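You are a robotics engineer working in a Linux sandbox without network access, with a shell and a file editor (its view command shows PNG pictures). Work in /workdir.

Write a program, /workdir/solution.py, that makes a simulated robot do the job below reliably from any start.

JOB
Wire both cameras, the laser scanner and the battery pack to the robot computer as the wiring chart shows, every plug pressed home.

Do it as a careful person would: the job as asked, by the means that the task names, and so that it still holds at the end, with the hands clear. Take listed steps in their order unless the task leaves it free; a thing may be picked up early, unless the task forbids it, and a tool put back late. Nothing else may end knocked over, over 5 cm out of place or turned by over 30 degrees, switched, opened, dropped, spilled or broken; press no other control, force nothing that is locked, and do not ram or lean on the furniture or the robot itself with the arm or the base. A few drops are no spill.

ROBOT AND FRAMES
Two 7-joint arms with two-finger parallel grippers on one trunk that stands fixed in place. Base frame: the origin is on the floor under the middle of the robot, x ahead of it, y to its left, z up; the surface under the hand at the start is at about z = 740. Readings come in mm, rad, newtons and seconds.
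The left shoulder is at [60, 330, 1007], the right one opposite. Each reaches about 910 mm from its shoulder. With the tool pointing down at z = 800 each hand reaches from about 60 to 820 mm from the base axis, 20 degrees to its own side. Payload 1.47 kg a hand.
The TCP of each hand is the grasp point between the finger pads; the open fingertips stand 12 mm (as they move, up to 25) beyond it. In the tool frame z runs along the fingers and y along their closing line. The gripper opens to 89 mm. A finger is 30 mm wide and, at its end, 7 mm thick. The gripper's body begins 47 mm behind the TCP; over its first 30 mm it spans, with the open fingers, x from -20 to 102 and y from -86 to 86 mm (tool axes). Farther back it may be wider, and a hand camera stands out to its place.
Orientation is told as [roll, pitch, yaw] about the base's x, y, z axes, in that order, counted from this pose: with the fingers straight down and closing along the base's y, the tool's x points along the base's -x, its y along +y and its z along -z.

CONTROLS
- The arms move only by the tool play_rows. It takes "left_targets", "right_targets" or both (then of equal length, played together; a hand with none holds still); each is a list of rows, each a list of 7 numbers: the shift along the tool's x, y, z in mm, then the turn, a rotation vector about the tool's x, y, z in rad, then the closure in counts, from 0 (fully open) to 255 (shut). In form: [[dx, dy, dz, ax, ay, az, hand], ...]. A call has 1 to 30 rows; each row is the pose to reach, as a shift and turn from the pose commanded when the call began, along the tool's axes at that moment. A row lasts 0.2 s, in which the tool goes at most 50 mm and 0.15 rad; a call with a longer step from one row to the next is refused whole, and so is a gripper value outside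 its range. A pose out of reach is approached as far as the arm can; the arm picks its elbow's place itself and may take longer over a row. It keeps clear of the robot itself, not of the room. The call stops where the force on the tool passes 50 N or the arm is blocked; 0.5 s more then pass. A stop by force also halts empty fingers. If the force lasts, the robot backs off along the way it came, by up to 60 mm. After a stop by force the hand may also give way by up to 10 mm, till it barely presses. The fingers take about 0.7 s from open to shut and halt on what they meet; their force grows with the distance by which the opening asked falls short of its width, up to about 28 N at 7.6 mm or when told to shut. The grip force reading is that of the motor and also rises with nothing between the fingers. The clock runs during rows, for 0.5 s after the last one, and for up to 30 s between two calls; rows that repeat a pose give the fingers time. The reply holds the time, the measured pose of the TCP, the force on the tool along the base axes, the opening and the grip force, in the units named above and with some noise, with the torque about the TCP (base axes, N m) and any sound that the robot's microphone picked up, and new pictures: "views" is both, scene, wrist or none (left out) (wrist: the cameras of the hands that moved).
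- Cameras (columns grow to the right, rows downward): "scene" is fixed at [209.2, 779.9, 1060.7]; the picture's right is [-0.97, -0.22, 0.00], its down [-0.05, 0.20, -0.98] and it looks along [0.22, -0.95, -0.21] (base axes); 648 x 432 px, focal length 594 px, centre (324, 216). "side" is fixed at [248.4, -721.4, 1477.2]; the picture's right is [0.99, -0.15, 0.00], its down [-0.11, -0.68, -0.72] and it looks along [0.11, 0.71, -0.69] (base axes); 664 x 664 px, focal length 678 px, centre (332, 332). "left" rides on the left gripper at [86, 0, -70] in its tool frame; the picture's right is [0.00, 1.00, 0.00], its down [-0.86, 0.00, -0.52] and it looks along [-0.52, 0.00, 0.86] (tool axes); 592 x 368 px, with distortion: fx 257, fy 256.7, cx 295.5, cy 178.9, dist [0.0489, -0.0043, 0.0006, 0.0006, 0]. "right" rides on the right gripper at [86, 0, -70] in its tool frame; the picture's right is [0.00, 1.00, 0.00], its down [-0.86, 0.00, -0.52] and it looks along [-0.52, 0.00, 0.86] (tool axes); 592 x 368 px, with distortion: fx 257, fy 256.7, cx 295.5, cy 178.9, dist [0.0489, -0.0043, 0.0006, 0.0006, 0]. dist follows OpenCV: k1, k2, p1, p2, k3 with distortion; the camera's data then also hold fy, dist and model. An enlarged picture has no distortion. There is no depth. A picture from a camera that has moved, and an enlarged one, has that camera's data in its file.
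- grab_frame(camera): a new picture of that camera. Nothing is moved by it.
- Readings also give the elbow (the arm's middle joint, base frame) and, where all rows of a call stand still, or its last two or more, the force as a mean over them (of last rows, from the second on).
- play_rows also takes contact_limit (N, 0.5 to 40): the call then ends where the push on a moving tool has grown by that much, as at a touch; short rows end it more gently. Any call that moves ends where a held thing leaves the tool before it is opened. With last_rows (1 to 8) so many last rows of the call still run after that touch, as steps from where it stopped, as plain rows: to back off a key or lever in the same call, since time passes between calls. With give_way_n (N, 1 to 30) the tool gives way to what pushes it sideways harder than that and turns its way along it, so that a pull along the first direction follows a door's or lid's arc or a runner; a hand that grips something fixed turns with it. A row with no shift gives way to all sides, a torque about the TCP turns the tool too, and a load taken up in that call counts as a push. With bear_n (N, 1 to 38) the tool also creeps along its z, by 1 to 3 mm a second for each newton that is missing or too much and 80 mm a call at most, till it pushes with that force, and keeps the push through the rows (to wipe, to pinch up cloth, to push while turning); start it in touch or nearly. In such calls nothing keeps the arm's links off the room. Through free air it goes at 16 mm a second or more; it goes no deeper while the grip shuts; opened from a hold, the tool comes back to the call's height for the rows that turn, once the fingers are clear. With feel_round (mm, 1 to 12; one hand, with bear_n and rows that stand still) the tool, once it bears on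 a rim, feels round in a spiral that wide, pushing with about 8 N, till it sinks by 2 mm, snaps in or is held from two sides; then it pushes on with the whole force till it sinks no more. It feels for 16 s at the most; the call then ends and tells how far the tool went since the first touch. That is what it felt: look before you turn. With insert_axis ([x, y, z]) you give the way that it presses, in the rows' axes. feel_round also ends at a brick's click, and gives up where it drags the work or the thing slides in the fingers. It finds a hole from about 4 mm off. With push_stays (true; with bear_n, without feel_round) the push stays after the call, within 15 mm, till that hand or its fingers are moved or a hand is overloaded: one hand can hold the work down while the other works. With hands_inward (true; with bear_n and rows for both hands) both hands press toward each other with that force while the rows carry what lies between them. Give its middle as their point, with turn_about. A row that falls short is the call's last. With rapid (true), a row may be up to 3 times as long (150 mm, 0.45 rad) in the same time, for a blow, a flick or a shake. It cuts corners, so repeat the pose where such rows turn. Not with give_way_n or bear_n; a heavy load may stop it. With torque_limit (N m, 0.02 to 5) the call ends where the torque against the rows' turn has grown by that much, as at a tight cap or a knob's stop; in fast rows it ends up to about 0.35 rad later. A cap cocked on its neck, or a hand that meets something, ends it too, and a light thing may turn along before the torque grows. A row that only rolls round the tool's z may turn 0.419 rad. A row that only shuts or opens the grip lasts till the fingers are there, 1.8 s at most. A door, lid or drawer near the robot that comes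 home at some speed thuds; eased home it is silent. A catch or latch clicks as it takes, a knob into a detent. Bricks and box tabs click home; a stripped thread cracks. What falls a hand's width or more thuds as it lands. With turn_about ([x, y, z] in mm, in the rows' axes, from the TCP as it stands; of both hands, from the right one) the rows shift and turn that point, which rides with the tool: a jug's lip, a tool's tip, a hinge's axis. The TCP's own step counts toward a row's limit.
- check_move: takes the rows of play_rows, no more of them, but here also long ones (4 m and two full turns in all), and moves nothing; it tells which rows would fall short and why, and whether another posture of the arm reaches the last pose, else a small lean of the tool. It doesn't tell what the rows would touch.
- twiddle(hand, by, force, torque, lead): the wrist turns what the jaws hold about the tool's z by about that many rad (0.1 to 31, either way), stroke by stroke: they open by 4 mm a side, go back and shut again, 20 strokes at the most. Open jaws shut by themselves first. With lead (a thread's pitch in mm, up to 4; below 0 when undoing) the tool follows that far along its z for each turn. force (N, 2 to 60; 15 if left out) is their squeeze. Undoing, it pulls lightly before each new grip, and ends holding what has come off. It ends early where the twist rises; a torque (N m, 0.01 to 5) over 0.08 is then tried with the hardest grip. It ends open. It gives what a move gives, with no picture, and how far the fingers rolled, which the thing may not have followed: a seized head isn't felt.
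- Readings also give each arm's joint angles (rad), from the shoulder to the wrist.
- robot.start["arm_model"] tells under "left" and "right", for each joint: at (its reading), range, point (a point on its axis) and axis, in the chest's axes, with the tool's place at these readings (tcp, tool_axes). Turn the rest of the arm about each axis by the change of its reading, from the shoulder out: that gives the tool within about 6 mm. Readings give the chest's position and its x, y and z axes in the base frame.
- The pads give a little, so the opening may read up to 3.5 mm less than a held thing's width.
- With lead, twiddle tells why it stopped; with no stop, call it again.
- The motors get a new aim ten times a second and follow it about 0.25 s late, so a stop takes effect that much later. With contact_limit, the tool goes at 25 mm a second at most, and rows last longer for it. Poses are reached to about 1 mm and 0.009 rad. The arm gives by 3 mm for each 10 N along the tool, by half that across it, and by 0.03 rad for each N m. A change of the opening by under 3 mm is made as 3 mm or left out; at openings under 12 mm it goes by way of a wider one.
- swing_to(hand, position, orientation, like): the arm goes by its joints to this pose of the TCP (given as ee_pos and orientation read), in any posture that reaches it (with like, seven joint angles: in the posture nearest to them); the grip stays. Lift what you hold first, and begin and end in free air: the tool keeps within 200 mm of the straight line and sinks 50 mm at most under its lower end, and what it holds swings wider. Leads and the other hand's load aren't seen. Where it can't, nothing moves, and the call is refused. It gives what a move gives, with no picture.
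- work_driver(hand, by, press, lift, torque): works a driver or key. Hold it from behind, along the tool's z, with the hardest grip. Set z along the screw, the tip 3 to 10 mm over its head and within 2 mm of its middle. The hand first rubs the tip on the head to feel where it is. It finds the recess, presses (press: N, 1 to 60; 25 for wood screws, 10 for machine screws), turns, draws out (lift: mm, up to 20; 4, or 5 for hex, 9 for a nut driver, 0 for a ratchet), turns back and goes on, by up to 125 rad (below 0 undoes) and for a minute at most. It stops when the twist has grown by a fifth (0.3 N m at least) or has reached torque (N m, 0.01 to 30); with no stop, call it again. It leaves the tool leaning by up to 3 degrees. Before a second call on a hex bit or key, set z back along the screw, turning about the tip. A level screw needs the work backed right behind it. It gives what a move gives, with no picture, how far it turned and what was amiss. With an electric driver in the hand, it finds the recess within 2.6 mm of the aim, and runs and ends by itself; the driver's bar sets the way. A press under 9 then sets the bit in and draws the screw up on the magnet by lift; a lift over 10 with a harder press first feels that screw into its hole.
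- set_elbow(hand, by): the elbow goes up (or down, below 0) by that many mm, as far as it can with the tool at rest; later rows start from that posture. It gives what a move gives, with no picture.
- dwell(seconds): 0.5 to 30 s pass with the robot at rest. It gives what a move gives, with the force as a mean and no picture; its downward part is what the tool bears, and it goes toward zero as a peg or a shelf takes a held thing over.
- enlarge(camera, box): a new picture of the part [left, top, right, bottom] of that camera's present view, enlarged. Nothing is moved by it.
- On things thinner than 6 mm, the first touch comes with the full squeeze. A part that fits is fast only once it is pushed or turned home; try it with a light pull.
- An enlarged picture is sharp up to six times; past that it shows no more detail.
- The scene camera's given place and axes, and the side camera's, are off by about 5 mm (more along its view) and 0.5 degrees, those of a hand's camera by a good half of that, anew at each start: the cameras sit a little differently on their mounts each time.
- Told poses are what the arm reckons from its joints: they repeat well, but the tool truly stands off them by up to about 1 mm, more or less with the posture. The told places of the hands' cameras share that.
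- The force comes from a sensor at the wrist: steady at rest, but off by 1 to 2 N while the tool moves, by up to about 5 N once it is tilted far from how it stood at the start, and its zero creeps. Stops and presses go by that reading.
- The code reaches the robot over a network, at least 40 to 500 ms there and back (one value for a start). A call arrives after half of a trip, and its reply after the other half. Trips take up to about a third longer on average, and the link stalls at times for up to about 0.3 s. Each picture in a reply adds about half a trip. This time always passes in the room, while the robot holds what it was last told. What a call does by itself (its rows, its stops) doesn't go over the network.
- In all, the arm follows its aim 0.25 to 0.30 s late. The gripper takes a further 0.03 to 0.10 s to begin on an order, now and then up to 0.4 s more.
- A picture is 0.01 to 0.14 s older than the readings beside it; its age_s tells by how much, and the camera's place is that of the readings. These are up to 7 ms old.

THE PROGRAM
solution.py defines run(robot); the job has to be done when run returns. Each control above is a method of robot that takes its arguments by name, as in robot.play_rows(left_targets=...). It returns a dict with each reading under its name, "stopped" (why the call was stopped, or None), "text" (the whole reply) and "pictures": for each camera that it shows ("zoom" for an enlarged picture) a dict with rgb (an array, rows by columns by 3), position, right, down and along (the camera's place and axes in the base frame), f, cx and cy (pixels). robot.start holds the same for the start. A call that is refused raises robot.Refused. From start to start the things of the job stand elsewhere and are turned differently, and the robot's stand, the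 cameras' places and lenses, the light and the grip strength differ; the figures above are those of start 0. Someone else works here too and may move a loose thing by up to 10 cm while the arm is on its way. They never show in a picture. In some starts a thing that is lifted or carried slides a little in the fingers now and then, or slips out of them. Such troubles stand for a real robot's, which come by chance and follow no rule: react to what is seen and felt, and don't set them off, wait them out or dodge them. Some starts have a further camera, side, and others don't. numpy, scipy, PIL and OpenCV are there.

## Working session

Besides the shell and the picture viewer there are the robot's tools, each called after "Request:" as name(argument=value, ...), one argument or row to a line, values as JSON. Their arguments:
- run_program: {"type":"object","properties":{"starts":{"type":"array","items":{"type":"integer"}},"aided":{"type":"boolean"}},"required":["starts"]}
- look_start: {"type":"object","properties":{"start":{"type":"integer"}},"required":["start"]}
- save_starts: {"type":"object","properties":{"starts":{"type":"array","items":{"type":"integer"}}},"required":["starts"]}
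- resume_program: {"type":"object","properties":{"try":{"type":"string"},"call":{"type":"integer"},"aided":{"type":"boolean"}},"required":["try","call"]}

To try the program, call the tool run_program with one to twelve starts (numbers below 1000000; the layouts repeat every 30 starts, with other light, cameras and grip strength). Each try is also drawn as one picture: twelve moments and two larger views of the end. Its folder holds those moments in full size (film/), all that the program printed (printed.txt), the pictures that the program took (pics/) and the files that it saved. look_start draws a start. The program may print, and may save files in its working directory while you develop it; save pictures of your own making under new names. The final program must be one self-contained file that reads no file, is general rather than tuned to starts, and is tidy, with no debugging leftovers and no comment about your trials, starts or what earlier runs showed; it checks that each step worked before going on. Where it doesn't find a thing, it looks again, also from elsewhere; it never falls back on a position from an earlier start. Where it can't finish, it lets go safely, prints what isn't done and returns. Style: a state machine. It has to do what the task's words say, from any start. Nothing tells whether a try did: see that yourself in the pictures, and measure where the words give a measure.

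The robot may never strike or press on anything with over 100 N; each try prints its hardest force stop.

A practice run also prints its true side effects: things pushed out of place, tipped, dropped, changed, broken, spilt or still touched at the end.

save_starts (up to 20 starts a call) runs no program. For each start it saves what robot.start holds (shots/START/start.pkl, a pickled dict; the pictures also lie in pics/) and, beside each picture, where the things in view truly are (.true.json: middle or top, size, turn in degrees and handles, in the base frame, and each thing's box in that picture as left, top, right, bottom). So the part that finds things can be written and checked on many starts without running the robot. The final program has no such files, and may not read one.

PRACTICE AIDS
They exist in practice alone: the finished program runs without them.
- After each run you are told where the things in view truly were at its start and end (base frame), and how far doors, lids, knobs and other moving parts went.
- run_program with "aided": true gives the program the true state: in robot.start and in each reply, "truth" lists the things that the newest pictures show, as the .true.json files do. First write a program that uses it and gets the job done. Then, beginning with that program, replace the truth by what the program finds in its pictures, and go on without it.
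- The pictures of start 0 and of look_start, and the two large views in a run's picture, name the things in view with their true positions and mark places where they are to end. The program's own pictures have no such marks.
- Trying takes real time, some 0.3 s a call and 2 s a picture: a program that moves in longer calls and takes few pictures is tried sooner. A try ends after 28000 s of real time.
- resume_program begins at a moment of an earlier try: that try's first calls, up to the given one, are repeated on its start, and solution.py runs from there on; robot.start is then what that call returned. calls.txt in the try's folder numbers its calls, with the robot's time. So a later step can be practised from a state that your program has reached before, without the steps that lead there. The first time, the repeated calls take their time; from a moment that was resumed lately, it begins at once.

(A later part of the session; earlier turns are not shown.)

```bash
cd /workdir && cat src/g_plan.py
```

```text
# ---------------------------------------------------------------- planning

# What stands on the bench, from the rig's origin: x from, to, y from, to, top.
BLOCKS = (
    (-42, 85, -250, 250, 746), (-36, 51, -76, 76, 788), (28, 52, -63, 63, 802),
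    (-40, 58, 103, 153, 778), (16, 56, 108, 148, 806), (-40, 58, -152, -104, 782),
    (-16, 37, 184, 226, 788), (-33, -16, 193, 217, 779), (-16, 37, -226, -184, 788), (-33, -16, -217, -193, 779),
    (-260, 150, -420, -316, 804), (-260, 150, -700, -420, 860),
)
ARCH_TOP = 900  # of a cord between its two sockets


class Ground:
    """A map of how high things stand on the bench."""

    def __init__(self, origin, filled=()):
        self.origin, self.corner = origin, origin[:2] + [-450, -700]
        self.heights = np.full((800, 1300), BENCH, np.float32)
        seats = [SOCKETS[name][0] for name in filled]
        self.build(self.heights, BLOCKS)
        self.build(self.heights, [(x - 3, x + 3, y - 5, y + 5, z + 28) for x, y, z in seats])
        self.build(self.heights, [(x - 2, x + 2, y - 1, y + 1, z + 50) for x, y, z in seats])
        chart = BENCH + np.minimum(1.4 * (np.arange(800) - 450 - 85), 275)
        self.heights = np.maximum(self.heights, np.float32(chart[:, None]))
        self.with_arches = self.heights.copy()
        spans = [sorted(SOCKETS[name][0][1] for name in lead.sockets)
                 for lead in LEADS if any(name in filled for name in lead.sockets)]
        self.build(self.with_arches, [(-14, 60, low - 17, high + 17, ARCH_TOP) for low, high in spans])

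    @staticmethod
    def build(heights, blocks):
        for x0, x1, y0, y1, top in blocks:
            block = heights[x0 + 447:x1 + 454, max(y0 + 697, 0):y1 + 704]
            block[:] = np.maximum(block, top)

    def cells(self, points):
        cells = np.clip(np.int32(points[..., :2] - self.corner + 0.5), 0, np.array(self.heights.shape) - 1)
        return cells[..., 0], cells[..., 1]

    def add_cords(self, view, leads):
        """Take in those of the leads that a view from above shows lying on the bench in front of the rig."""
        radius = THICK * abs(view.scale(view.on_level(view.size / 2, BENCH)))
        front = self.heights[90:410, 380:1000]
        cord_pixels, plug_pixels = (view.project(level_grid(self.corner[0] + np.arange(90, 410),
                                                            self.corner[1] + np.arange(380, 1000), BENCH + z))
                                    for z in (2.5, 7))
        for lead in leads:
            girth = girth_map(view, lead)
            plugs = cv2.distanceTransform(np.uint8(girth < radius), cv2.DIST_L2, 5) < radius
            front[:] = np.maximum(front, BENCH + 4.5 * (sample(girth, cord_pixels) > 0.7))
            front[:] = np.maximum(front, BENCH + 2 * lead.half[2] * (sample(np.float32(plugs), plug_pixels) > 0.5))

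    def headroom(self, points):
        return points[..., 2] - self.heights[self.cells(points)]

    def clearances(self, p, R, gap):
        """The room under the hand at each pose: to what stands there, and to the cords that arch over it."""
        skin, spare = hand_skin(round(gap))
        points = p[..., None, :] + skin @ np.swapaxes(R, -1, -2)
        cells = self.cells(points)
        return [(points[..., 2] - spare - heights[cells]).min(-1) for heights in (self.heights, self.with_arches)]

    def clearance(self, p, R, gap):
        return self.clearances(p, R, gap)[0]

    def crowding(self, p, R):
        """A cost for places at which the hand's body is in among the arching cords, where it may catch."""
        points = p[..., None, :] + BODY_SKIN @ R.T
        return short(max((points[..., 2] - self.with_arches[self.cells(points)]).min(), -55), -5, 11)


@dataclass
class Grasp:
    tool: Pose
    back: np.ndarray  # the way from which the hand comes
    gap: float        # the opening with which it comes
    cost: float
    style: tuple = ()
    onward: list = ()  # the options for where it goes from here

    def path(self):
        """Places of the tool: high above, looking at the plug, at the plug, and lifted."""
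        look = self.tool.p + 32 * self.back
        return np.array([[*look[:2], max(look[2] + 50, TRAVEL_LEVEL)], look, self.tool.p,
                         [*self.tool.p[:2], max(look[2], CARRY_LEVEL)]])

    def hindrance(self, ground):
        """A cost for what is in the hand's way; infinite if there is no room."""
        high, look, low, lifted = self.path()
        way = np.vstack([np.linspace(high, look, 8), np.linspace(look, low, 6), np.linspace(low, lifted, 10)])
        room = ground.clearance(way, self.tool.R, self.gap).min()
        return ground.crowding(way, self.tool.R) if room > -0.25 else np.inf


TRAVEL_LEVEL, CARRY_LEVEL = 910.0, 850.0
WORST_TOLL = 25.0
PINCH_GAP = 24.0

# How the hand may stand to a plug: with its camera over the tip (1) or over the cord (-1),
# the angle in degrees between fingers and plug, and how much less that is liked.
STYLES = {(1, 35): 0.5, (1, 45): 0.0, (1, 55): 0.0, (1, 63): 1.0, (-1, 62): 1.0, (-1, 72): 0.0, (-1, 80): 0.7}
CANTS = np.radians([0, -10, 10, -20, 20, -32, 32, -45, 45])


def grasps(lead, plug, ground):
    """The ways to take a plug, the best first.

    The hand leans back over the cord and takes the plug's body with one corner of its
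    fingers, so that they end behind the body's front and the plug can go home.
    """
    plug, found = unrolled(lead, plug), []
    for quarter, style, cant in itertools.product(range(4), STYLES, CANTS):
        frame = rolled(plug, quarter * np.pi / 2 + cant)
        if frame.R[2, 2] < -0.2 or abs(cant) > 0.6 and not lead.keyless:
            continue
        flip, lean = style[0], np.radians(style[1])
        R = frame.R @ turn((np.pi / 2 + lean) * EY) @ turn((flip + 1) * np.pi / 2 * EZ)
        half_height = lead.half[1 if quarter % 2 else 2]
        gap = span(lead, plug.R, R[:, 1]) + 8
        ahead = lead.half[0] - 3 - FINGER_WIDTH * np.sin(lean)
        depths = np.arange(-half_height - 3, half_height - 3, 0.4)
        places = frame.apply([[ahead, 0, depth] for depth in depths]) - R @ [-flip * FINGER_WIDTH / 2, 0, FINGER_END]
        free = ground.clearance(places, R, gap) > -0.2
        if not free.any():
            continue
        grasp = Grasp(Pose(places[free.argmax()], R), frame.R[:, 2], gap, 0, style)
        area, spread = pad_touch(lead, grasp.tool.inverse() * plug)
        grasp.cost = STYLES[style] + short(area, 36, 7) + short(spread, 4.3, 1.0) + grasp.hindrance(ground)
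        grasp.cost += (cant / 0.6) ** 2 if lead.keyless else (cant / 0.25) ** 2 + 1.5 * (quarter % 2)
        if np.isfinite(grasp.cost):
            found.append(grasp)
    return sorted(found, key=lambda grasp: grasp.cost)


def pad_touch(lead, held):
    """The area in which a pad touches a plug that is held so, and how far it spreads from its middle.

    The larger both are, the less the plug can twist or get away.
    """
    way = unit(held.R[:, 0] * [1, 0, 1])
    across = np.cross(way, EY)
    half_height = lead.half[1] if abs(across @ held.R[:, 1]) > 0.7 else lead.half[2]
    flat = np.array([lead.half[0] - 1, half_height - lead.rounding, 0])
    points = held.p + space_grid(-flat, flat - 0.5, 1) @ [way, across, EY]
    touch = points[(np.abs(points[:, 0]) < FINGER_WIDTH / 2) & (points[:, 2] < FINGER_END - 2)]
    return len(touch), np.linalg.norm(touch - touch.mean(0), axis=1).mean() if len(touch) else 0.0


@dataclass
class Entry:
    """One way to hold a plug over its socket."""
    heading: float
    tool: Pose  # with the plug home
    cost: float

    def away(self):
        return -unit(self.tool.R[:, 2] * [1, 1, 0])

    def path(self):
        """Places of the tool: on the way in, over the socket, with the plug home, and drawn away."""
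        return self.tool.p + np.array([[45, 50], [0, 45], [0, 0], [50, 20], [60, 130]]) @ [self.away(), EZ]


def entries(lead, held, socket, ground):
    """The ways to bring a plug, held so in the tool's frame, home into a socket."""
    found = []
    for heading in np.arange(0, 2 * np.pi, np.pi / (6 if lead.keyless else 1)):
        entry = Entry(heading, seated(lead, socket, heading) * held.inverse(), 0)
        path = entry.path() + 4 * EZ
        way = np.vstack([np.linspace(a, b, 5) for a, b in zip(path, path[1:])])
        room = ground.clearance(way, entry.tool.R, span(lead, held.R, EY) + 4).min()
        if room > 0 and entry.away()[0] < 0.6:
            entry.cost = short(room, 5, 3) + 2 * (1 + entry.away()[0]) ** 2 + ground.crowding(way, entry.tool.R)
            found.append(entry)
    return sorted(found, key=lambda entry: entry.cost)[:5]


def fit_for(lead, plug, options, socket, ground):
    """Of the grasps, the best of each style with which the plug can go into a socket."""
    found = []
    for grasp in options:
        if sum(other.style == grasp.style for other in found) < 2 and grasp.cost < options[0].cost + 25:
            onward = entries(lead, squared(lead, grasp.tool.inverse() * plug), socket, ground)[:3]
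            found += [replace(grasp, onward=onward)] if onward else []
    return found


@dataclass
class Rest:
    """One way to lay down what is held."""
    tool: Pose
    cost: float = 0.0

    def path(self):
        return np.array([[*self.tool.p[:2], max(self.tool.p[2] + 30, CARRY_LEVEL)], self.tool.p])


def rests(lead, held, anchor, reach, ground):
    """The ways to lay a spot of a lead, held so in the tool's frame, about so far in front of an anchor.

    It is best laid clear of other cords and of the rig.  A plug held by its broad sides is tipped to fall flat.
    """
    way = unit(held.R[:, 0] * [1, 0, 1])
    up = unit(way[2] * way - EZ)
    level = Pose(held.p, np.stack([way, np.cross(up, way), up], 1))
    tips = (0.9, -0.9) if abs(held.R[1, 2]) > 0.6 and not lead.keyless else (0,)
    found = []
    for bearing, more, tip in itertools.product(np.radians(range(-45, 46, 15)), (0, 16, -16), tips):
        outward = turn((np.pi + bearing) * EZ)
        spot = Pose([*(anchor + (reach + more) * outward[:, 0])[:2], BENCH + 10], outward)
        rest = rolled(spot, tip) * level.inverse()
        lift = max(3 - ground.clearance(rest.p, rest.R, PINCH_GAP), 0)
        cluttered = ground.headroom(spot.apply(space_grid([-24, -20, 0], [16, 20, 0], 2))) < 9
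        x, y, _ = spot.p - ground.origin
        if lift < 25 and abs(y) < 255:
            cost = (bearing / 0.45) ** 2 + (more / 20) ** 2 + (lift / 12) ** 2 + short(-x, min(reach, 150), 15)
            found.append(Rest(rest.shifted(lift * EZ), cost + 4 * cluttered.any() + 9 * cluttered.mean()))
    return sorted(found, key=lambda rest: rest.cost)[:5]


def pinches(lead, spot, radius, anchor, reach, ground):
    """The ways to take a spot of a lead, which is that thick, from above and lay it in front of an anchor."""
    found = []
    flat = pointing(unit(spot.R[:, 0] * [1, 1, 0] + 1e-3 * EX))
    gaps = (PINCH_GAP, PINCH_GAP / 2) if radius < THICK else (PINCH_GAP,)
    for gap, flip, tilt, cant in itertools.product(gaps, (0, np.pi), (0, -0.4, 0.4), (0, -0.3, 0.3, -0.6, 0.6)):
        R = flat @ turn([cant, 0, 0]) @ turn([0, tilt, 0]) @ TOOL_DOWN @ turn(flip * EZ)
        bites = np.arange(11, 3.4, -0.5)
        places = spot.p + (bites[:, None] - radius - FINGER_END) * R[:, 2]
        free = ground.clearance(places, R, gap) > 0.3
        grasp = Grasp(Pose(places[free.argmax()], R), -R[:, 2], gap, 3 * (gap < PINCH_GAP))
        grasp.cost += 6 * (tilt ** 2 + cant ** 2) + short(bites[free.argmax()], 9, 2)
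        grasp.cost += grasp.hindrance(ground) if free.any() else np.inf
        if np.isfinite(grasp.cost):
            found.append(grasp)
    found = [replace(grasp, onward=rests(lead, grasp.tool.inverse() * spot, anchor, reach, ground))
             for grasp in sorted(found, key=lambda grasp: grasp.cost)[:6]]
    return [grasp for grasp in found if grasp.onward]


def natural_reach(lead):
    """How far from a plug that is home the lead's other plug lies when the cord is at ease."""
    return 0.7 * lead.length - 15


def trailing_cost(lead, plug, others, name, rig):
    """How badly a lead's other plug will lie once the first is in the named socket.

    It lies best when the cord has drawn it a little way after it, clear of the rig and not far from its own
    socket.  If it has to be carried round the first plug, the cord is twisted.  A plug that is carried toward
    the other pushes that ahead of it, which must not go off the bench.
    """
    if not others:
        return 0.0
    socket, onward = rig.socket(name), rig.socket(lead.port if name == lead.device else lead.device)
    way = (others[0].p - socket) * [1, 1, 0]
    apart, natural = np.linalg.norm(way), natural_reach(lead)
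    ends = socket + way * min(1, (natural + 15) / apart)
    cost = short(apart - natural, 20, 14) + short(natural - apart, -60, 110)
    cost += short(others[0].R[:, 0] @ unit(way), 0.7, 0.2) + short(rig.origin[0] - ends[0], 85, 16)
    cost += short(-abs(ends[1] - onward[1]), -140, 70)
    cost += 4 * (not lead.keyless and unit(way)[1] * np.sign(onward[1] - socket[1]) < -0.5)
    pushed = others[0].p[1] + 0.5 * (socket[1] - plug.p[1]) - rig.origin[1]
    return cost + short(-abs(pushed + 10), -255, 12)


def travel(a, b):
    """A cost for the swing between each of the postures a and each of b."""
    change = np.abs(a[:, None] - b)
    return 0.25 * change.max(2) ** 2 + 0.2 * change.sum(2)


def distinct(costs, keys, most):
    """The numbers of the cheapest few whose keys differ from each other."""
    picked = []
    for k in np.argsort(costs)[:400]:
        if len(picked) < most and np.isfinite(costs[k]) and (np.abs(keys[picked] - keys[k]).max(1) > 0.35).all():
            picked.append(k)
    return picked


@dataclass
class Plan:
    cost: float
    option: object
    postures: np.ndarray


class Planner:
    """Picks postures for one arm while the other stands still."""

    def __init__(self, hands, hand, ground):
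        other = HANDS[1 - HANDS.index(hand)]
        centres, radii = hands.arms[other].balls(hands.joints(other)[None])
        self.arm, self.now, self.ground, self.others = hands.arms[hand], hands.joints(hand), ground, (centres[0], radii)
        self.hubs = hands.hubs[hand]

    def toll(self, stops, leash):
        """The cost of a swing.

        With a lead in the hand, leash is a place and how far from it the tool may go.  The
        tool should then go straight, for the stiff cord pushes its other end about.
        """
        between = np.vstack([np.linspace(a, b, 5)[1:] for a, b in zip(stops, stops[1:])])
        p, R, _, _ = self.arm.forward(between)
        room, room_to_arches = self.ground.clearances(p, R, 30)
        cost = self.arm.strain(between, self.ground, self.others, nimble=False)
        cost += short(room, 25, 8) + short(room, 8, 0.8) + short(np.maximum(room_to_arches, -10), 25, 9)
        turning = angle_between(R[1:], R[:-1]).sum()
        if leash is None:
            return cost.max() + turning ** 2 / 20 + 0.2 * len(stops)
        cost += short(leash[1] - np.linalg.norm(p - leash[0], axis=1), 0, 12)
        ends, steps = p[[0, -1], 2], np.diff(self.arm.forward(stops)[0][:, :2], axis=0)
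        cost += short(ends.max() + 20 - p[:, 2], 0, 25) + short(p[:, 2], ends.min() - 10, 15)
        detour = np.linalg.norm(steps, axis=1).sum() - np.linalg.norm(steps.sum(0))
        return cost.max() + turning ** 2 / 5 + (detour / 45) ** 2

    def route(self, start, goal, leash=None):
        """The cost of the best swing between two postures, and the postures after the first."""
        found = [(self.toll(stops, leash), stops[1:]) for stops in self.arm.swings(start, goal)]
        return min(found, key=lambda route: route[0])

    def detour(self, goal):
        """Like route, for the empty hand from here, by way of another posture if that is much better."""
        found = [self.route(self.now, goal)]
        for hub in self.hubs if found[0][0] > 10 else ():
            there, on = self.route(self.now, hub), self.route(hub, goal)
            found.append((max(there[0], on[0]) + 4, np.vstack([there[1], on[1]])))
        return min(found, key=lambda route: route[0])

    def postures(self, options):
        R, paths = np.array([o.tool.R for o in options]), np.array([o.path() for o in options])
        which, first, last, cost = self.arm.postures(R, paths, self.ground, self.others, self.now)
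        return which, first, last, cost + np.array([o.cost for o in options])[which]

    def plans(self, options, leash=None, worst_toll=WORST_TOLL):
        """Plans to reach one of the options from here, the best first."""
        if not options:
            return []
        which, first, _, cost = self.postures(options)
        cost = cost + travel(self.now[None], first)[0]
        found = []
        for k in distinct(cost, first, 20):
            if len(found) < 3 or cost[k] + 1 < min(plan.cost for plan in found):
                toll, stops = self.route(self.now, first[k], leash) if leash else self.detour(first[k])
                if toll < worst_toll:
                    found.append(Plan(cost[k] + toll, options[which[k]], stops))
        return sorted(found, key=lambda plan: plan.cost)

    def grasp_plans(self, options, leash):
        """Like plans, for grasps, of which only those count from which the hand can go onward."""
        if not options:
            return []
        onward = [(k, entry) for k, grasp in enumerate(options) for entry in grasp.onward]
        which, first, lifted, cost = self.postures(options)
        way, over, _, then = self.postures([entry for _, entry in onward])
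        cost = (cost + 0.3 * travel(self.now[None], first)[0])[:, None] + then + travel(lifted, over)
        cost[which[:, None] != np.array([k for k, _ in onward])[way]] = np.inf
        found = []
        for i in distinct(cost.min(1), first, 12) if cost.size else ():
            j = cost[i].argmin()
            if len(found) < 2 or cost[i, j] + 2 < min(plan.cost for plan in found):
                carry = self.route(lifted[i], over[j], leash)[0]
                toll, stops = self.detour(first[i]) if carry < WORST_TOLL else (np.inf, None)
                if toll < WORST_TOLL:
                    found.append(Plan(cost[i, j] + 0.4 * toll + carry, options[which[i]], stops))
        return sorted(found, key=lambda plan: plan.cost)


@dataclass
class Stand:
    """A pose to go to and stay at."""
    tool: Pose
    cost: float = 0.0

    def path(self):
        return self.tool.p[None]


def watch_stand(origin, hand, nearer=0.0):
    """From where a hand sees all the leads and is out of the other's way."""
    side = SIDE[hand]
    place = origin + [-230 + 0.4 * nearer, side * (340 - nearer), 1130]
    return Stand(looking(place, origin + [-50, side * 30, BENCH], EX))


def search_stands(origin, hand):
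    """From where a hand sees between the rig's parts and behind them."""
    side = SIDE[hand]
    return [Stand(looking(origin + [x, side * y, 1070], origin + [-50, side * 40, BENCH], EX), (x / 50) ** 2)
            for x in (0, -40, -80, -120) for y in (170, 220)]
```

```bash
cd /workdir && cat src/h_hands.py; sed -n 1,280p src/j_job.py
```

```text
# ---------------------------------------------------------------- driving the robot

# Postures with the hand high and in the clear, by way of which an arm can go round.
HUBS = np.array([[1.1, 0, 0, 1.9, 0, 0.8, 0], [1.1, 0, 0, 1.9, 1.6, 0.3, -1.6], [1.1, 0, 0, 1.9, -1.6, 0.3, 1.6]])


class Hitch(Exception):
    """A step did not work out; the message says how."""


class Hands:
    """The robot's two hands and their cameras."""

    def __init__(self, robot):
        self.robot, self.readings, self.poses = robot, {}, {}
        self.read(robot.start)
        self.aims = dict(self.poses)  # the commanded poses, from which rows count
        self.arms = {hand: Arm(robot.start, hand) for hand in HANDS}
        self.counts = dict.fromkeys(HANDS, 0)
        self.hubs = {hand: [self.joints(hand), *HUBS] for hand in HANDS}
        self.lenses = {hand: View(robot.start["pictures"][hand]) for hand in HANDS}
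        self.mounts = {hand: self.pose(hand).inverse() * self.lenses[hand].camera for hand in HANDS}
        self.unsettled, self.sounds = set(), set()

    def read(self, reply):
        self.readings.update(reply)
        for hand in HANDS:
            if hand + "_ee_pos" in reply:
                orientation = Rotation.from_euler("xyz", reply[hand + "_orientation"]).as_matrix()
                self.poses[hand] = Pose(reply[hand + "_ee_pos"], orientation @ TOOL_DOWN)

    def call(self, control, **arguments):
        try:
            reply = getattr(self.robot, control)(**arguments)
        except self.robot.Refused as refusal:
            raise Hitch(f"{control} was refused: {refusal}") from None
        self.read(reply)
        self.sounds.update(re.findall(r"\w+", " ".join(re.findall(r"heard:(.*)", reply["text"]))))
        return reply

    def pose(self, hand):
        return self.poses[hand]

    def joints(self, hand):
        return np.array(self.readings[hand + "_joint angles"])

    def gap(self, hand):
        return self.readings[hand + "_finger_gap"]

    def force(self, hand):
        return np.array(self.readings[hand + "_contact_force"])

    def rows(self, hand, steps, **options):
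        targets = [[*map(float, step), self.counts[hand]] for step in steps]
        reply = self.call("play_rows", **{hand + "_targets": targets}, **options)
        self.aims[hand] = self.pose(hand) if reply["stopped"] else self.aims[hand].nudged(np.array(steps[-1]))
        self.unsettled.clear()
        return reply

    def open_to(self, hand, gap):
        self.counts[hand] = int(np.clip(round((88.8 - gap) / 0.349), 0, 255))
        self.rows(hand, np.zeros((1, 6)))

    def shut(self, hand):
        self.counts[hand] = 255
        self.rows(hand, np.zeros((3, 6)))

    def slide(self, hand, *poses, stride=22.0, **options):
        """Go in straight lines through the poses; returns how far from the last the tool ends."""
        start, before, steps = self.aims[hand].inverse(), self.aims[hand], []
        for pose in poses:
            count = int(max(np.linalg.norm(pose.p - before.p) / stride, angle_between(pose.R, before.R) / 0.09)) + 1
            for k in range(1, count + 1):
                step = start * before.toward(pose, k / count)
                steps.append([*step.p, *turn_vector(step.R)])
            before = pose
        self.rows(hand, steps[:29] + steps[:29][-1:], **options)
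        return np.linalg.norm(self.pose(hand).p - before.p)

    def move(self, hand, *poses, **options):
        """Like slide, through what is to be free air."""
        miss = self.slide(hand, *poses, **options)
        if miss > 2.5 and not self.readings["stopped"]:
            self.aims[hand] = self.pose(hand)
            miss = self.slide(hand, poses[-1], **options)
        if miss > 6:
            raise Hitch(f"the {hand} hand ended {miss:.0f} mm short ({self.readings['stopped']})")

    def swing(self, hand, joints):
        """Swing the arm to a posture; returns whether the robot found a way there."""
        (p,), (R,), _, _ = self.arms[hand].forward(joints[None])
        orientation = Rotation.from_matrix(R @ TOOL_DOWN).as_euler("xyz")
        try:
            reply = self.call("swing_to", hand=hand, position=p.tolist(), orientation=orientation.tolist(),
                              like=joints.tolist())
        except Hitch:
            return False
        self.aims[hand] = self.pose(hand) if reply["stopped"] else Pose(p, R)
        self.unsettled.add(hand)
        if reply["stopped"] or np.linalg.norm(self.pose(hand).p - p) > 15:
            raise Hitch(f"the {hand} arm's swing was cut short ({reply['stopped']})")
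        return True

    def trace(self, hand, joints):
        """Lead the tool by rows along the way that a swing to a posture would take it."""
        places, orientations, _, _ = self.arms[hand].forward(np.linspace(self.joints(hand), joints, 4)[1:])
        self.move(hand, *map(Pose, places, orientations))

    def enlarge(self, hand, points, margin):
        """A picture from the hand's camera, at rest, of the points and a margin in mm round them."""
        if hand in self.unsettled:
            self.call("dwell", seconds=0.5)
            self.unsettled.clear()
        lens, points = self.lenses[hand], np.atleast_2d(points)
        lens.camera = self.pose(hand) * self.mounts[hand]
        pixels = np.clip(lens.project(points), 0, lens.size)
        half = np.ptp(pixels, axis=0) / 2 + margin * abs(lens.scale(points.mean(0)))
        half = lens.size * np.clip((half / lens.size).max(), 1 / 12, 1 / 2)
        middle = np.clip((pixels.max(0) + pixels.min(0)) / 2, half, lens.size - half)
        box = [int(round(v)) for v in (*(middle - half), *(middle + half))]
        picture = self.call("enlarge", camera=hand, box=box)["pictures"]["zoom"]
        return dict(picture, position=lens.camera.p, **dict(zip(("right", "down", "along"), lens.camera.R.T)))

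# ---------------------------------------------------------------- the job

HITCHES_PER_LEAD = 14
PRESSES_PER_LEAD = 9
MOST_STATES = 2500
CORD_GAP = 8.8
AT_LATCH = 5.7  # a plug no higher than this above its seat is well in the hole
SEATING_PUSH = 16.5
SEAT_TOLERANCE = 1.5

# Where the tip is set down to find the hole: toward the hand and across, from where the hole is seen.
PECKS = ((0, 0), (1.2, 0), (-1.2, 0), (0, 1.1), (0, -1.1),
         (0, 0), (2.4, 0), (-2.4, 0), (-1.2, -1.1), (1.2, 1.1),
         (-1.2, 1.1), (1.2, -1.1), (-3.6, 0), (3.6, 0), (0, -2.2), (0, 2.2))


@dataclass
class Task:
    """One plug on its way into one socket; without a socket, a lead on its way to a better place."""
    lead: Lead
    socket: str
    plug: Pose
    hand: str
    plans: list
    standing: bool = False  # whether the plug's tip is in the socket already
    grasp: Grasp = None
    held: Pose = None       # the plug in the tool's frame
    entry: Entry = None
    hole: np.ndarray = None
    pecks: int = 0

    def cost(self):
        """How awkward it is; the grasp itself counts twice."""
        return self.plans[0].cost + self.plans[0].option.cost


class Job:
    """The state machine: each state is a method that returns the next one, or None at the end."""

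    def __init__(self, robot):
        self.hands = Hands(robot)
        self.rig = self.lead = self.task = None
        self.views, self.plugs = [], {}  # the latest look over the bench, and the leads' loose plugs in it
        self.home, self.inspected, self.pinched = set(), False, []
        self.hitches, self.tries, self.presses, self.doubted = Counter(), Counter(), Counter(), Counter()

    def run(self):
        state = self.locate
        for _ in range(MOST_STATES):
            try:
                state = state()
            except Hitch as hitch:
                print(f"{state.__name__}: {hitch}")
                self.hitches[self.lead] += 1
                stuck = self.hitches[self.lead] > HITCHES_PER_LEAD + 3
                state = None if stuck or not self.rig else self.recover
            if state is None:
                break
        if self.task:
            self.let_go()
        missing = [name for name in SOCKETS if name not in self.home]
        print("Not done: no plug is home in " + ", ".join(missing) if missing else "All eight plugs are home.")

    # ---- looking

    def view(self, hand, points, margin):
        view = View(self.hands.enlarge(hand, points, margin), self.rig.mount_error(hand))
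        tool = self.hands.pose(hand)
        view.covers = [hull(view, tool.apply(box))[1] for box in finger_boxes(self.hands.gap(hand))]
        return view

    def both_views(self, points, margin):
        return [self.view(hand, points, margin) for hand in HANDS]

    def bench_views(self):
        return self.both_views(self.rig.origin + [[x, y, BENCH] for x in (-300, 60) for y in (-300, 290)], 0)

    def sight_sockets(self, hand, names, margin, reach):
        """Look at sockets, to know better where they are; returns the places of those seen."""
        picture = self.hands.enlarge(hand, [self.rig.socket(name) for name in names], margin)
        return self.rig.learn_sockets(picture, hand, [name for name in names if name not in self.home], reach)

    def standing_plug(self, lead, name, views):
        """The pose of the lead's plug if it stands in the named socket, else None."""
        socket = self.rig.socket(name)
        if not fills(views, lead, socket):
            return None
        return find_standing(self.both_views(socket + 20 * EZ, 36), lead, socket)

    def seat_misses(self):
        """How far from their seats the plugs that snapped home are seen to stand, and which sockets look filled.

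        A height that all the plugs share is put down to the cameras.
        """
        views, offsets, filled = self.bench_views(), {}, set()
        for lead in LEADS:
            for name in self.home.intersection(lead.sockets):
                socket, plug = self.rig.socket(name), self.standing_plug(lead, name, views)
                if plug:
                    offsets[name] = plug.p - seated(lead, socket).p
                if fills(views, lead, socket):
                    filled.add(name)
        level = np.median([0, 0] + [z for _, _, z in offsets.values()])
        return {name: np.hypot(max(z - level, 0), 0.35 * np.hypot(x, y)) for name, (x, y, z) in offsets.items()}, filled

    def loose_plugs(self, lead, views):
        """The poses of the lead's plugs that are not home, each with the socket that it stands in, if any."""
        found = [(self.standing_plug(lead, name, views), name) for name in self.free_sockets(lead)]
        found = [(plug, name) for plug, name in found if plug]
        known = [seated(lead, socket).p for socket in self.anchors(lead)] + [plug.p for plug, _ in found]
        for spot in thick_spots(views, lead, self.rig.origin, known):
            if len(known) < 2 and all(np.linalg.norm(spot - place) > 20 for place in known):
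                plug = find_plug(self.both_views(spot, 45), lead, spot)
                if plug and all(np.linalg.norm(plug.p - place) > 9 for place in known):
                    found.append((plug, None))
                    known.append(plug.p)
        return found

    def uppermost(self, leads):
        """Those of the leads over which the fewest others lie, from close looks at where they meet."""
        under = Counter()
        for patch in meetings(self.views, leads, self.rig.origin):
            for view in self.both_views(patch, 14):
                under.update(pair for pair in itertools.permutations(leads, 2) if lies_under(view, *pair, patch[0]))
        covers = {lead: sum(under[lead, other] > under[other, lead] for other in leads) for lead in leads}
        return [lead for lead in leads if covers[lead] == min(covers.values())]

    def measure_hold(self):
        """See how the plug sits in the fingers."""
        task, hands = self.task, self.hands
        self.check_grip()
        view = self.view(task.hand, (hands.pose(task.hand) * task.held).apply([[-24, 0, 0], task.lead.nose]), 8)
        tool = hands.pose(task.hand)
        pose, shares = fit_held(view, task.lead, tool * task.held, tool, hands.gap(task.hand))
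        if shares[0] < 0.3:
            raise Hitch(f"the {task.lead.name} plug is not seen in the hand")
        task.held = tool.inverse() * pose

    def check_grip(self):
        if self.hands.gap(self.task.hand) < 8:
            raise Hitch(f"the {self.lead.name} plug is not in the hand")

    def check_hold(self):
        self.measure_hold()
        if pad_touch(self.lead, self.task.held)[0] < 14:
            raise Hitch(f"the fingers have too little of the {self.lead.name} plug")

    # ---- planning

    def free_sockets(self, lead):
        return [name for name in lead.sockets if name not in self.home]

    def anchors(self, lead):
        return [self.rig.socket(name) for name in lead.sockets if name in self.home]

    def anchor(self):
        """The place in front of which this lead's loose plug lies best."""
        return (self.anchors(self.lead) or [self.rig.socket(self.lead.port)])[0]

    def leash(self):
        """A place, and how far from it the tool may go with this lead's plug."""
        anchors = self.anchors(self.lead)
        return (anchors[0] + 38 * EZ, 0.8 * self.lead.length + 30) if anchors else (self.rig.origin, np.inf)

    def ground(self, views=()):
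        """The height map, with the other loose leads in it as the views show them."""
        ground = Ground(self.rig.origin if self.rig else WORK_MIDDLE, self.home)
        for view in views:
            ground.add_cords(view, [lead for lead in LEADS if lead is not self.lead and self.free_sockets(lead)])
        return ground

    def plan_task(self):
        """The next of this lead's loose plugs and how to take it; None if there is no way."""
        lead, plugs, ground = self.lead, self.plugs[self.lead], self.ground(self.views)
        pairs = [(0, plug, name, True) for plug, name in plugs if name]
        if not pairs:
            pairs = [(trailing_cost(lead, plug, [other for other, _ in plugs if other is not plug], name, self.rig),
                      plug, name, False) for plug, _ in plugs for name in self.free_sockets(lead)]
        best, task = np.inf, None
        for cost, plug, name, standing in sorted(pairs, key=lambda pair: pair[0]):
            likely = laid_flat(lead, plug) or plug
            options = grasps(lead, likely, ground) if cost + 4 < best else []
            options = fit_for(lead, likely, options, self.rig.socket(name), ground)
            for hand in HANDS:
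                planner = Planner(self.hands, hand, ground)
                varied = [replace(g, cost=g.cost + 3 * self.tries[name, hand, g.style[0]]) for g in options]
                plans = planner.plans(varied) if standing else planner.grasp_plans(varied, self.leash())
                if plans and cost + plans[0].cost < best:
                    best, task = cost + plans[0].cost, Task(lead, name, plug, hand, plans, standing)
        return task

    def plan_fetch(self, views):
        """A spot, not tried before, by which to take this lead to a better place; None if there is no way."""
        lead, anchor, ground = self.lead, self.anchor(), self.ground(self.views)
        if any(name for _, name in self.plugs[lead]):
            return None
        plugs = [unrolled(lead, laid_flat(lead, plug) or plug) for plug, _ in self.plugs[lead]]
        spots = [(plug.shifted(-back * plug.R[:, 0]), radius, natural_reach(lead) - back)
                 for plug in plugs for back, radius in ((0, lead.half[2]), (18, THICK))]
        spots += [(spot, CORD_RADIUS, np.clip(np.linalg.norm(spot.p - anchor), 110, natural_reach(lead)))
                  for spot in cord_spots(views, lead, self.rig.origin, anchor)
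                  if np.linalg.norm(spot.p - anchor) > 70 and all(np.linalg.norm(spot.p - p.p) > 30 for p in plugs)]
        tasks = []
        for spot, radius, reach in spots:
            fresh = all(np.linalg.norm(spot.p - tried) > 9 for tried in self.pinched)
            if fresh and all(task.cost() > 24 for task in tasks):
                options = pinches(lead, spot, radius, anchor, reach, ground)
                found = {hand: Planner(self.hands, hand, ground).grasp_plans(options, self.leash()) for hand in HANDS}
                tasks += [Task(lead, None, spot, hand, plans) for hand, plans in found.items() if plans]
        return min(tasks, key=Task.cost, default=None)

    def burden(self):
        """How awkward the planned task is, the more so the more often it has been tried."""
        return self.task.cost() + 12 * sum(self.tries.values()) if self.task else np.inf

    def too_awkward(self):
        """Whether the lead had better be laid out anew before a plug of it is taken."""
        return self.burden() > 29 + 4 * self.hitches[self.lead]

    # ---- moving

    def follow(self, hand, plans):
        """Swing the arm by the first of the plans that the robot accepts; returns that plan's option."""
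        if not plans:
            raise Hitch(f"the {hand} arm finds no way")
        plan = next((plan for plan in plans[:4] if self.hands.swing(hand, plan.postures[0])), None)
        for joints in plan.postures[1:] if plan else plans[0].postures:
            if not self.hands.swing(hand, joints):
                self.hands.trace(hand, joints)
        return (plan or plans[0]).option

    def go(self, hand, options, leash=None):
        """Swing the arm to the first place of the option that it reaches best."""
        return self.follow(hand, Planner(self.hands, hand, self.ground()).plans(options, leash, 2 * WORST_TOLL))

    def watch(self, *hands):
        for hand in hands:
            stand = watch_stand(self.rig.origin, hand)
            if np.linalg.norm(self.hands.pose(hand).p - stand.tool.p) > 25:
                self.go(hand, [stand])

    def look_aside(self):
        for hand in HANDS:
            self.go(hand, search_stands(self.rig.origin, hand))

    def aim(self, height):
        """The tool's pose that holds the plug so far above its seat."""
        task = self.task
        return seated(task.lead, task.hole + height * EZ, task.entry.heading) * task.held.inverse()

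    def next_peck(self):
        """The offset from the hole at which to try next."""
        task, away = self.task, self.task.entry.away()
        task.pecks += 1
        if task.pecks > len(PECKS):
            raise Hitch(f"the {task.lead.name} plug does not go into {task.socket}")
        return np.array(PECKS[task.pecks - 1]) @ [away, np.cross(EZ, away)]

    def height(self):
        """How far the plug in the hand stands above its seat."""
        task = self.task
        return (self.hands.pose(task.hand) * task.held).p[2] - seated(task.lead, task.hole).p[2]

    def in_hole(self):
        task = self.task
        off = (self.hands.pose(task.hand) * task.held).apply(task.lead.nose) - task.hole
        return np.hypot(*off[:2]) < 6 and self.height() < AT_LATCH

    def pushes(self):
        """Push down step by step; yields the force against the push till there is a snap, then seats the plug firmly.

        The hand gives way to the side, and aims a little toward its shoulder, away from which the arm yields.
        """
        hands, hand = self.hands, self.task.hand
        at_rest, start = hands.force(hand), hands.aims[hand]
        inward = 0.75 * unit((hands.arms[hand].points[0] - start.p) * [1, 1, 0])
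        hands.slide(hand, start.shifted(-2.5 * EZ), start.shifted(inward - 6 * EZ), stride=2)
        for _ in range(24):
            push = hands.force(hand) - at_rest
```

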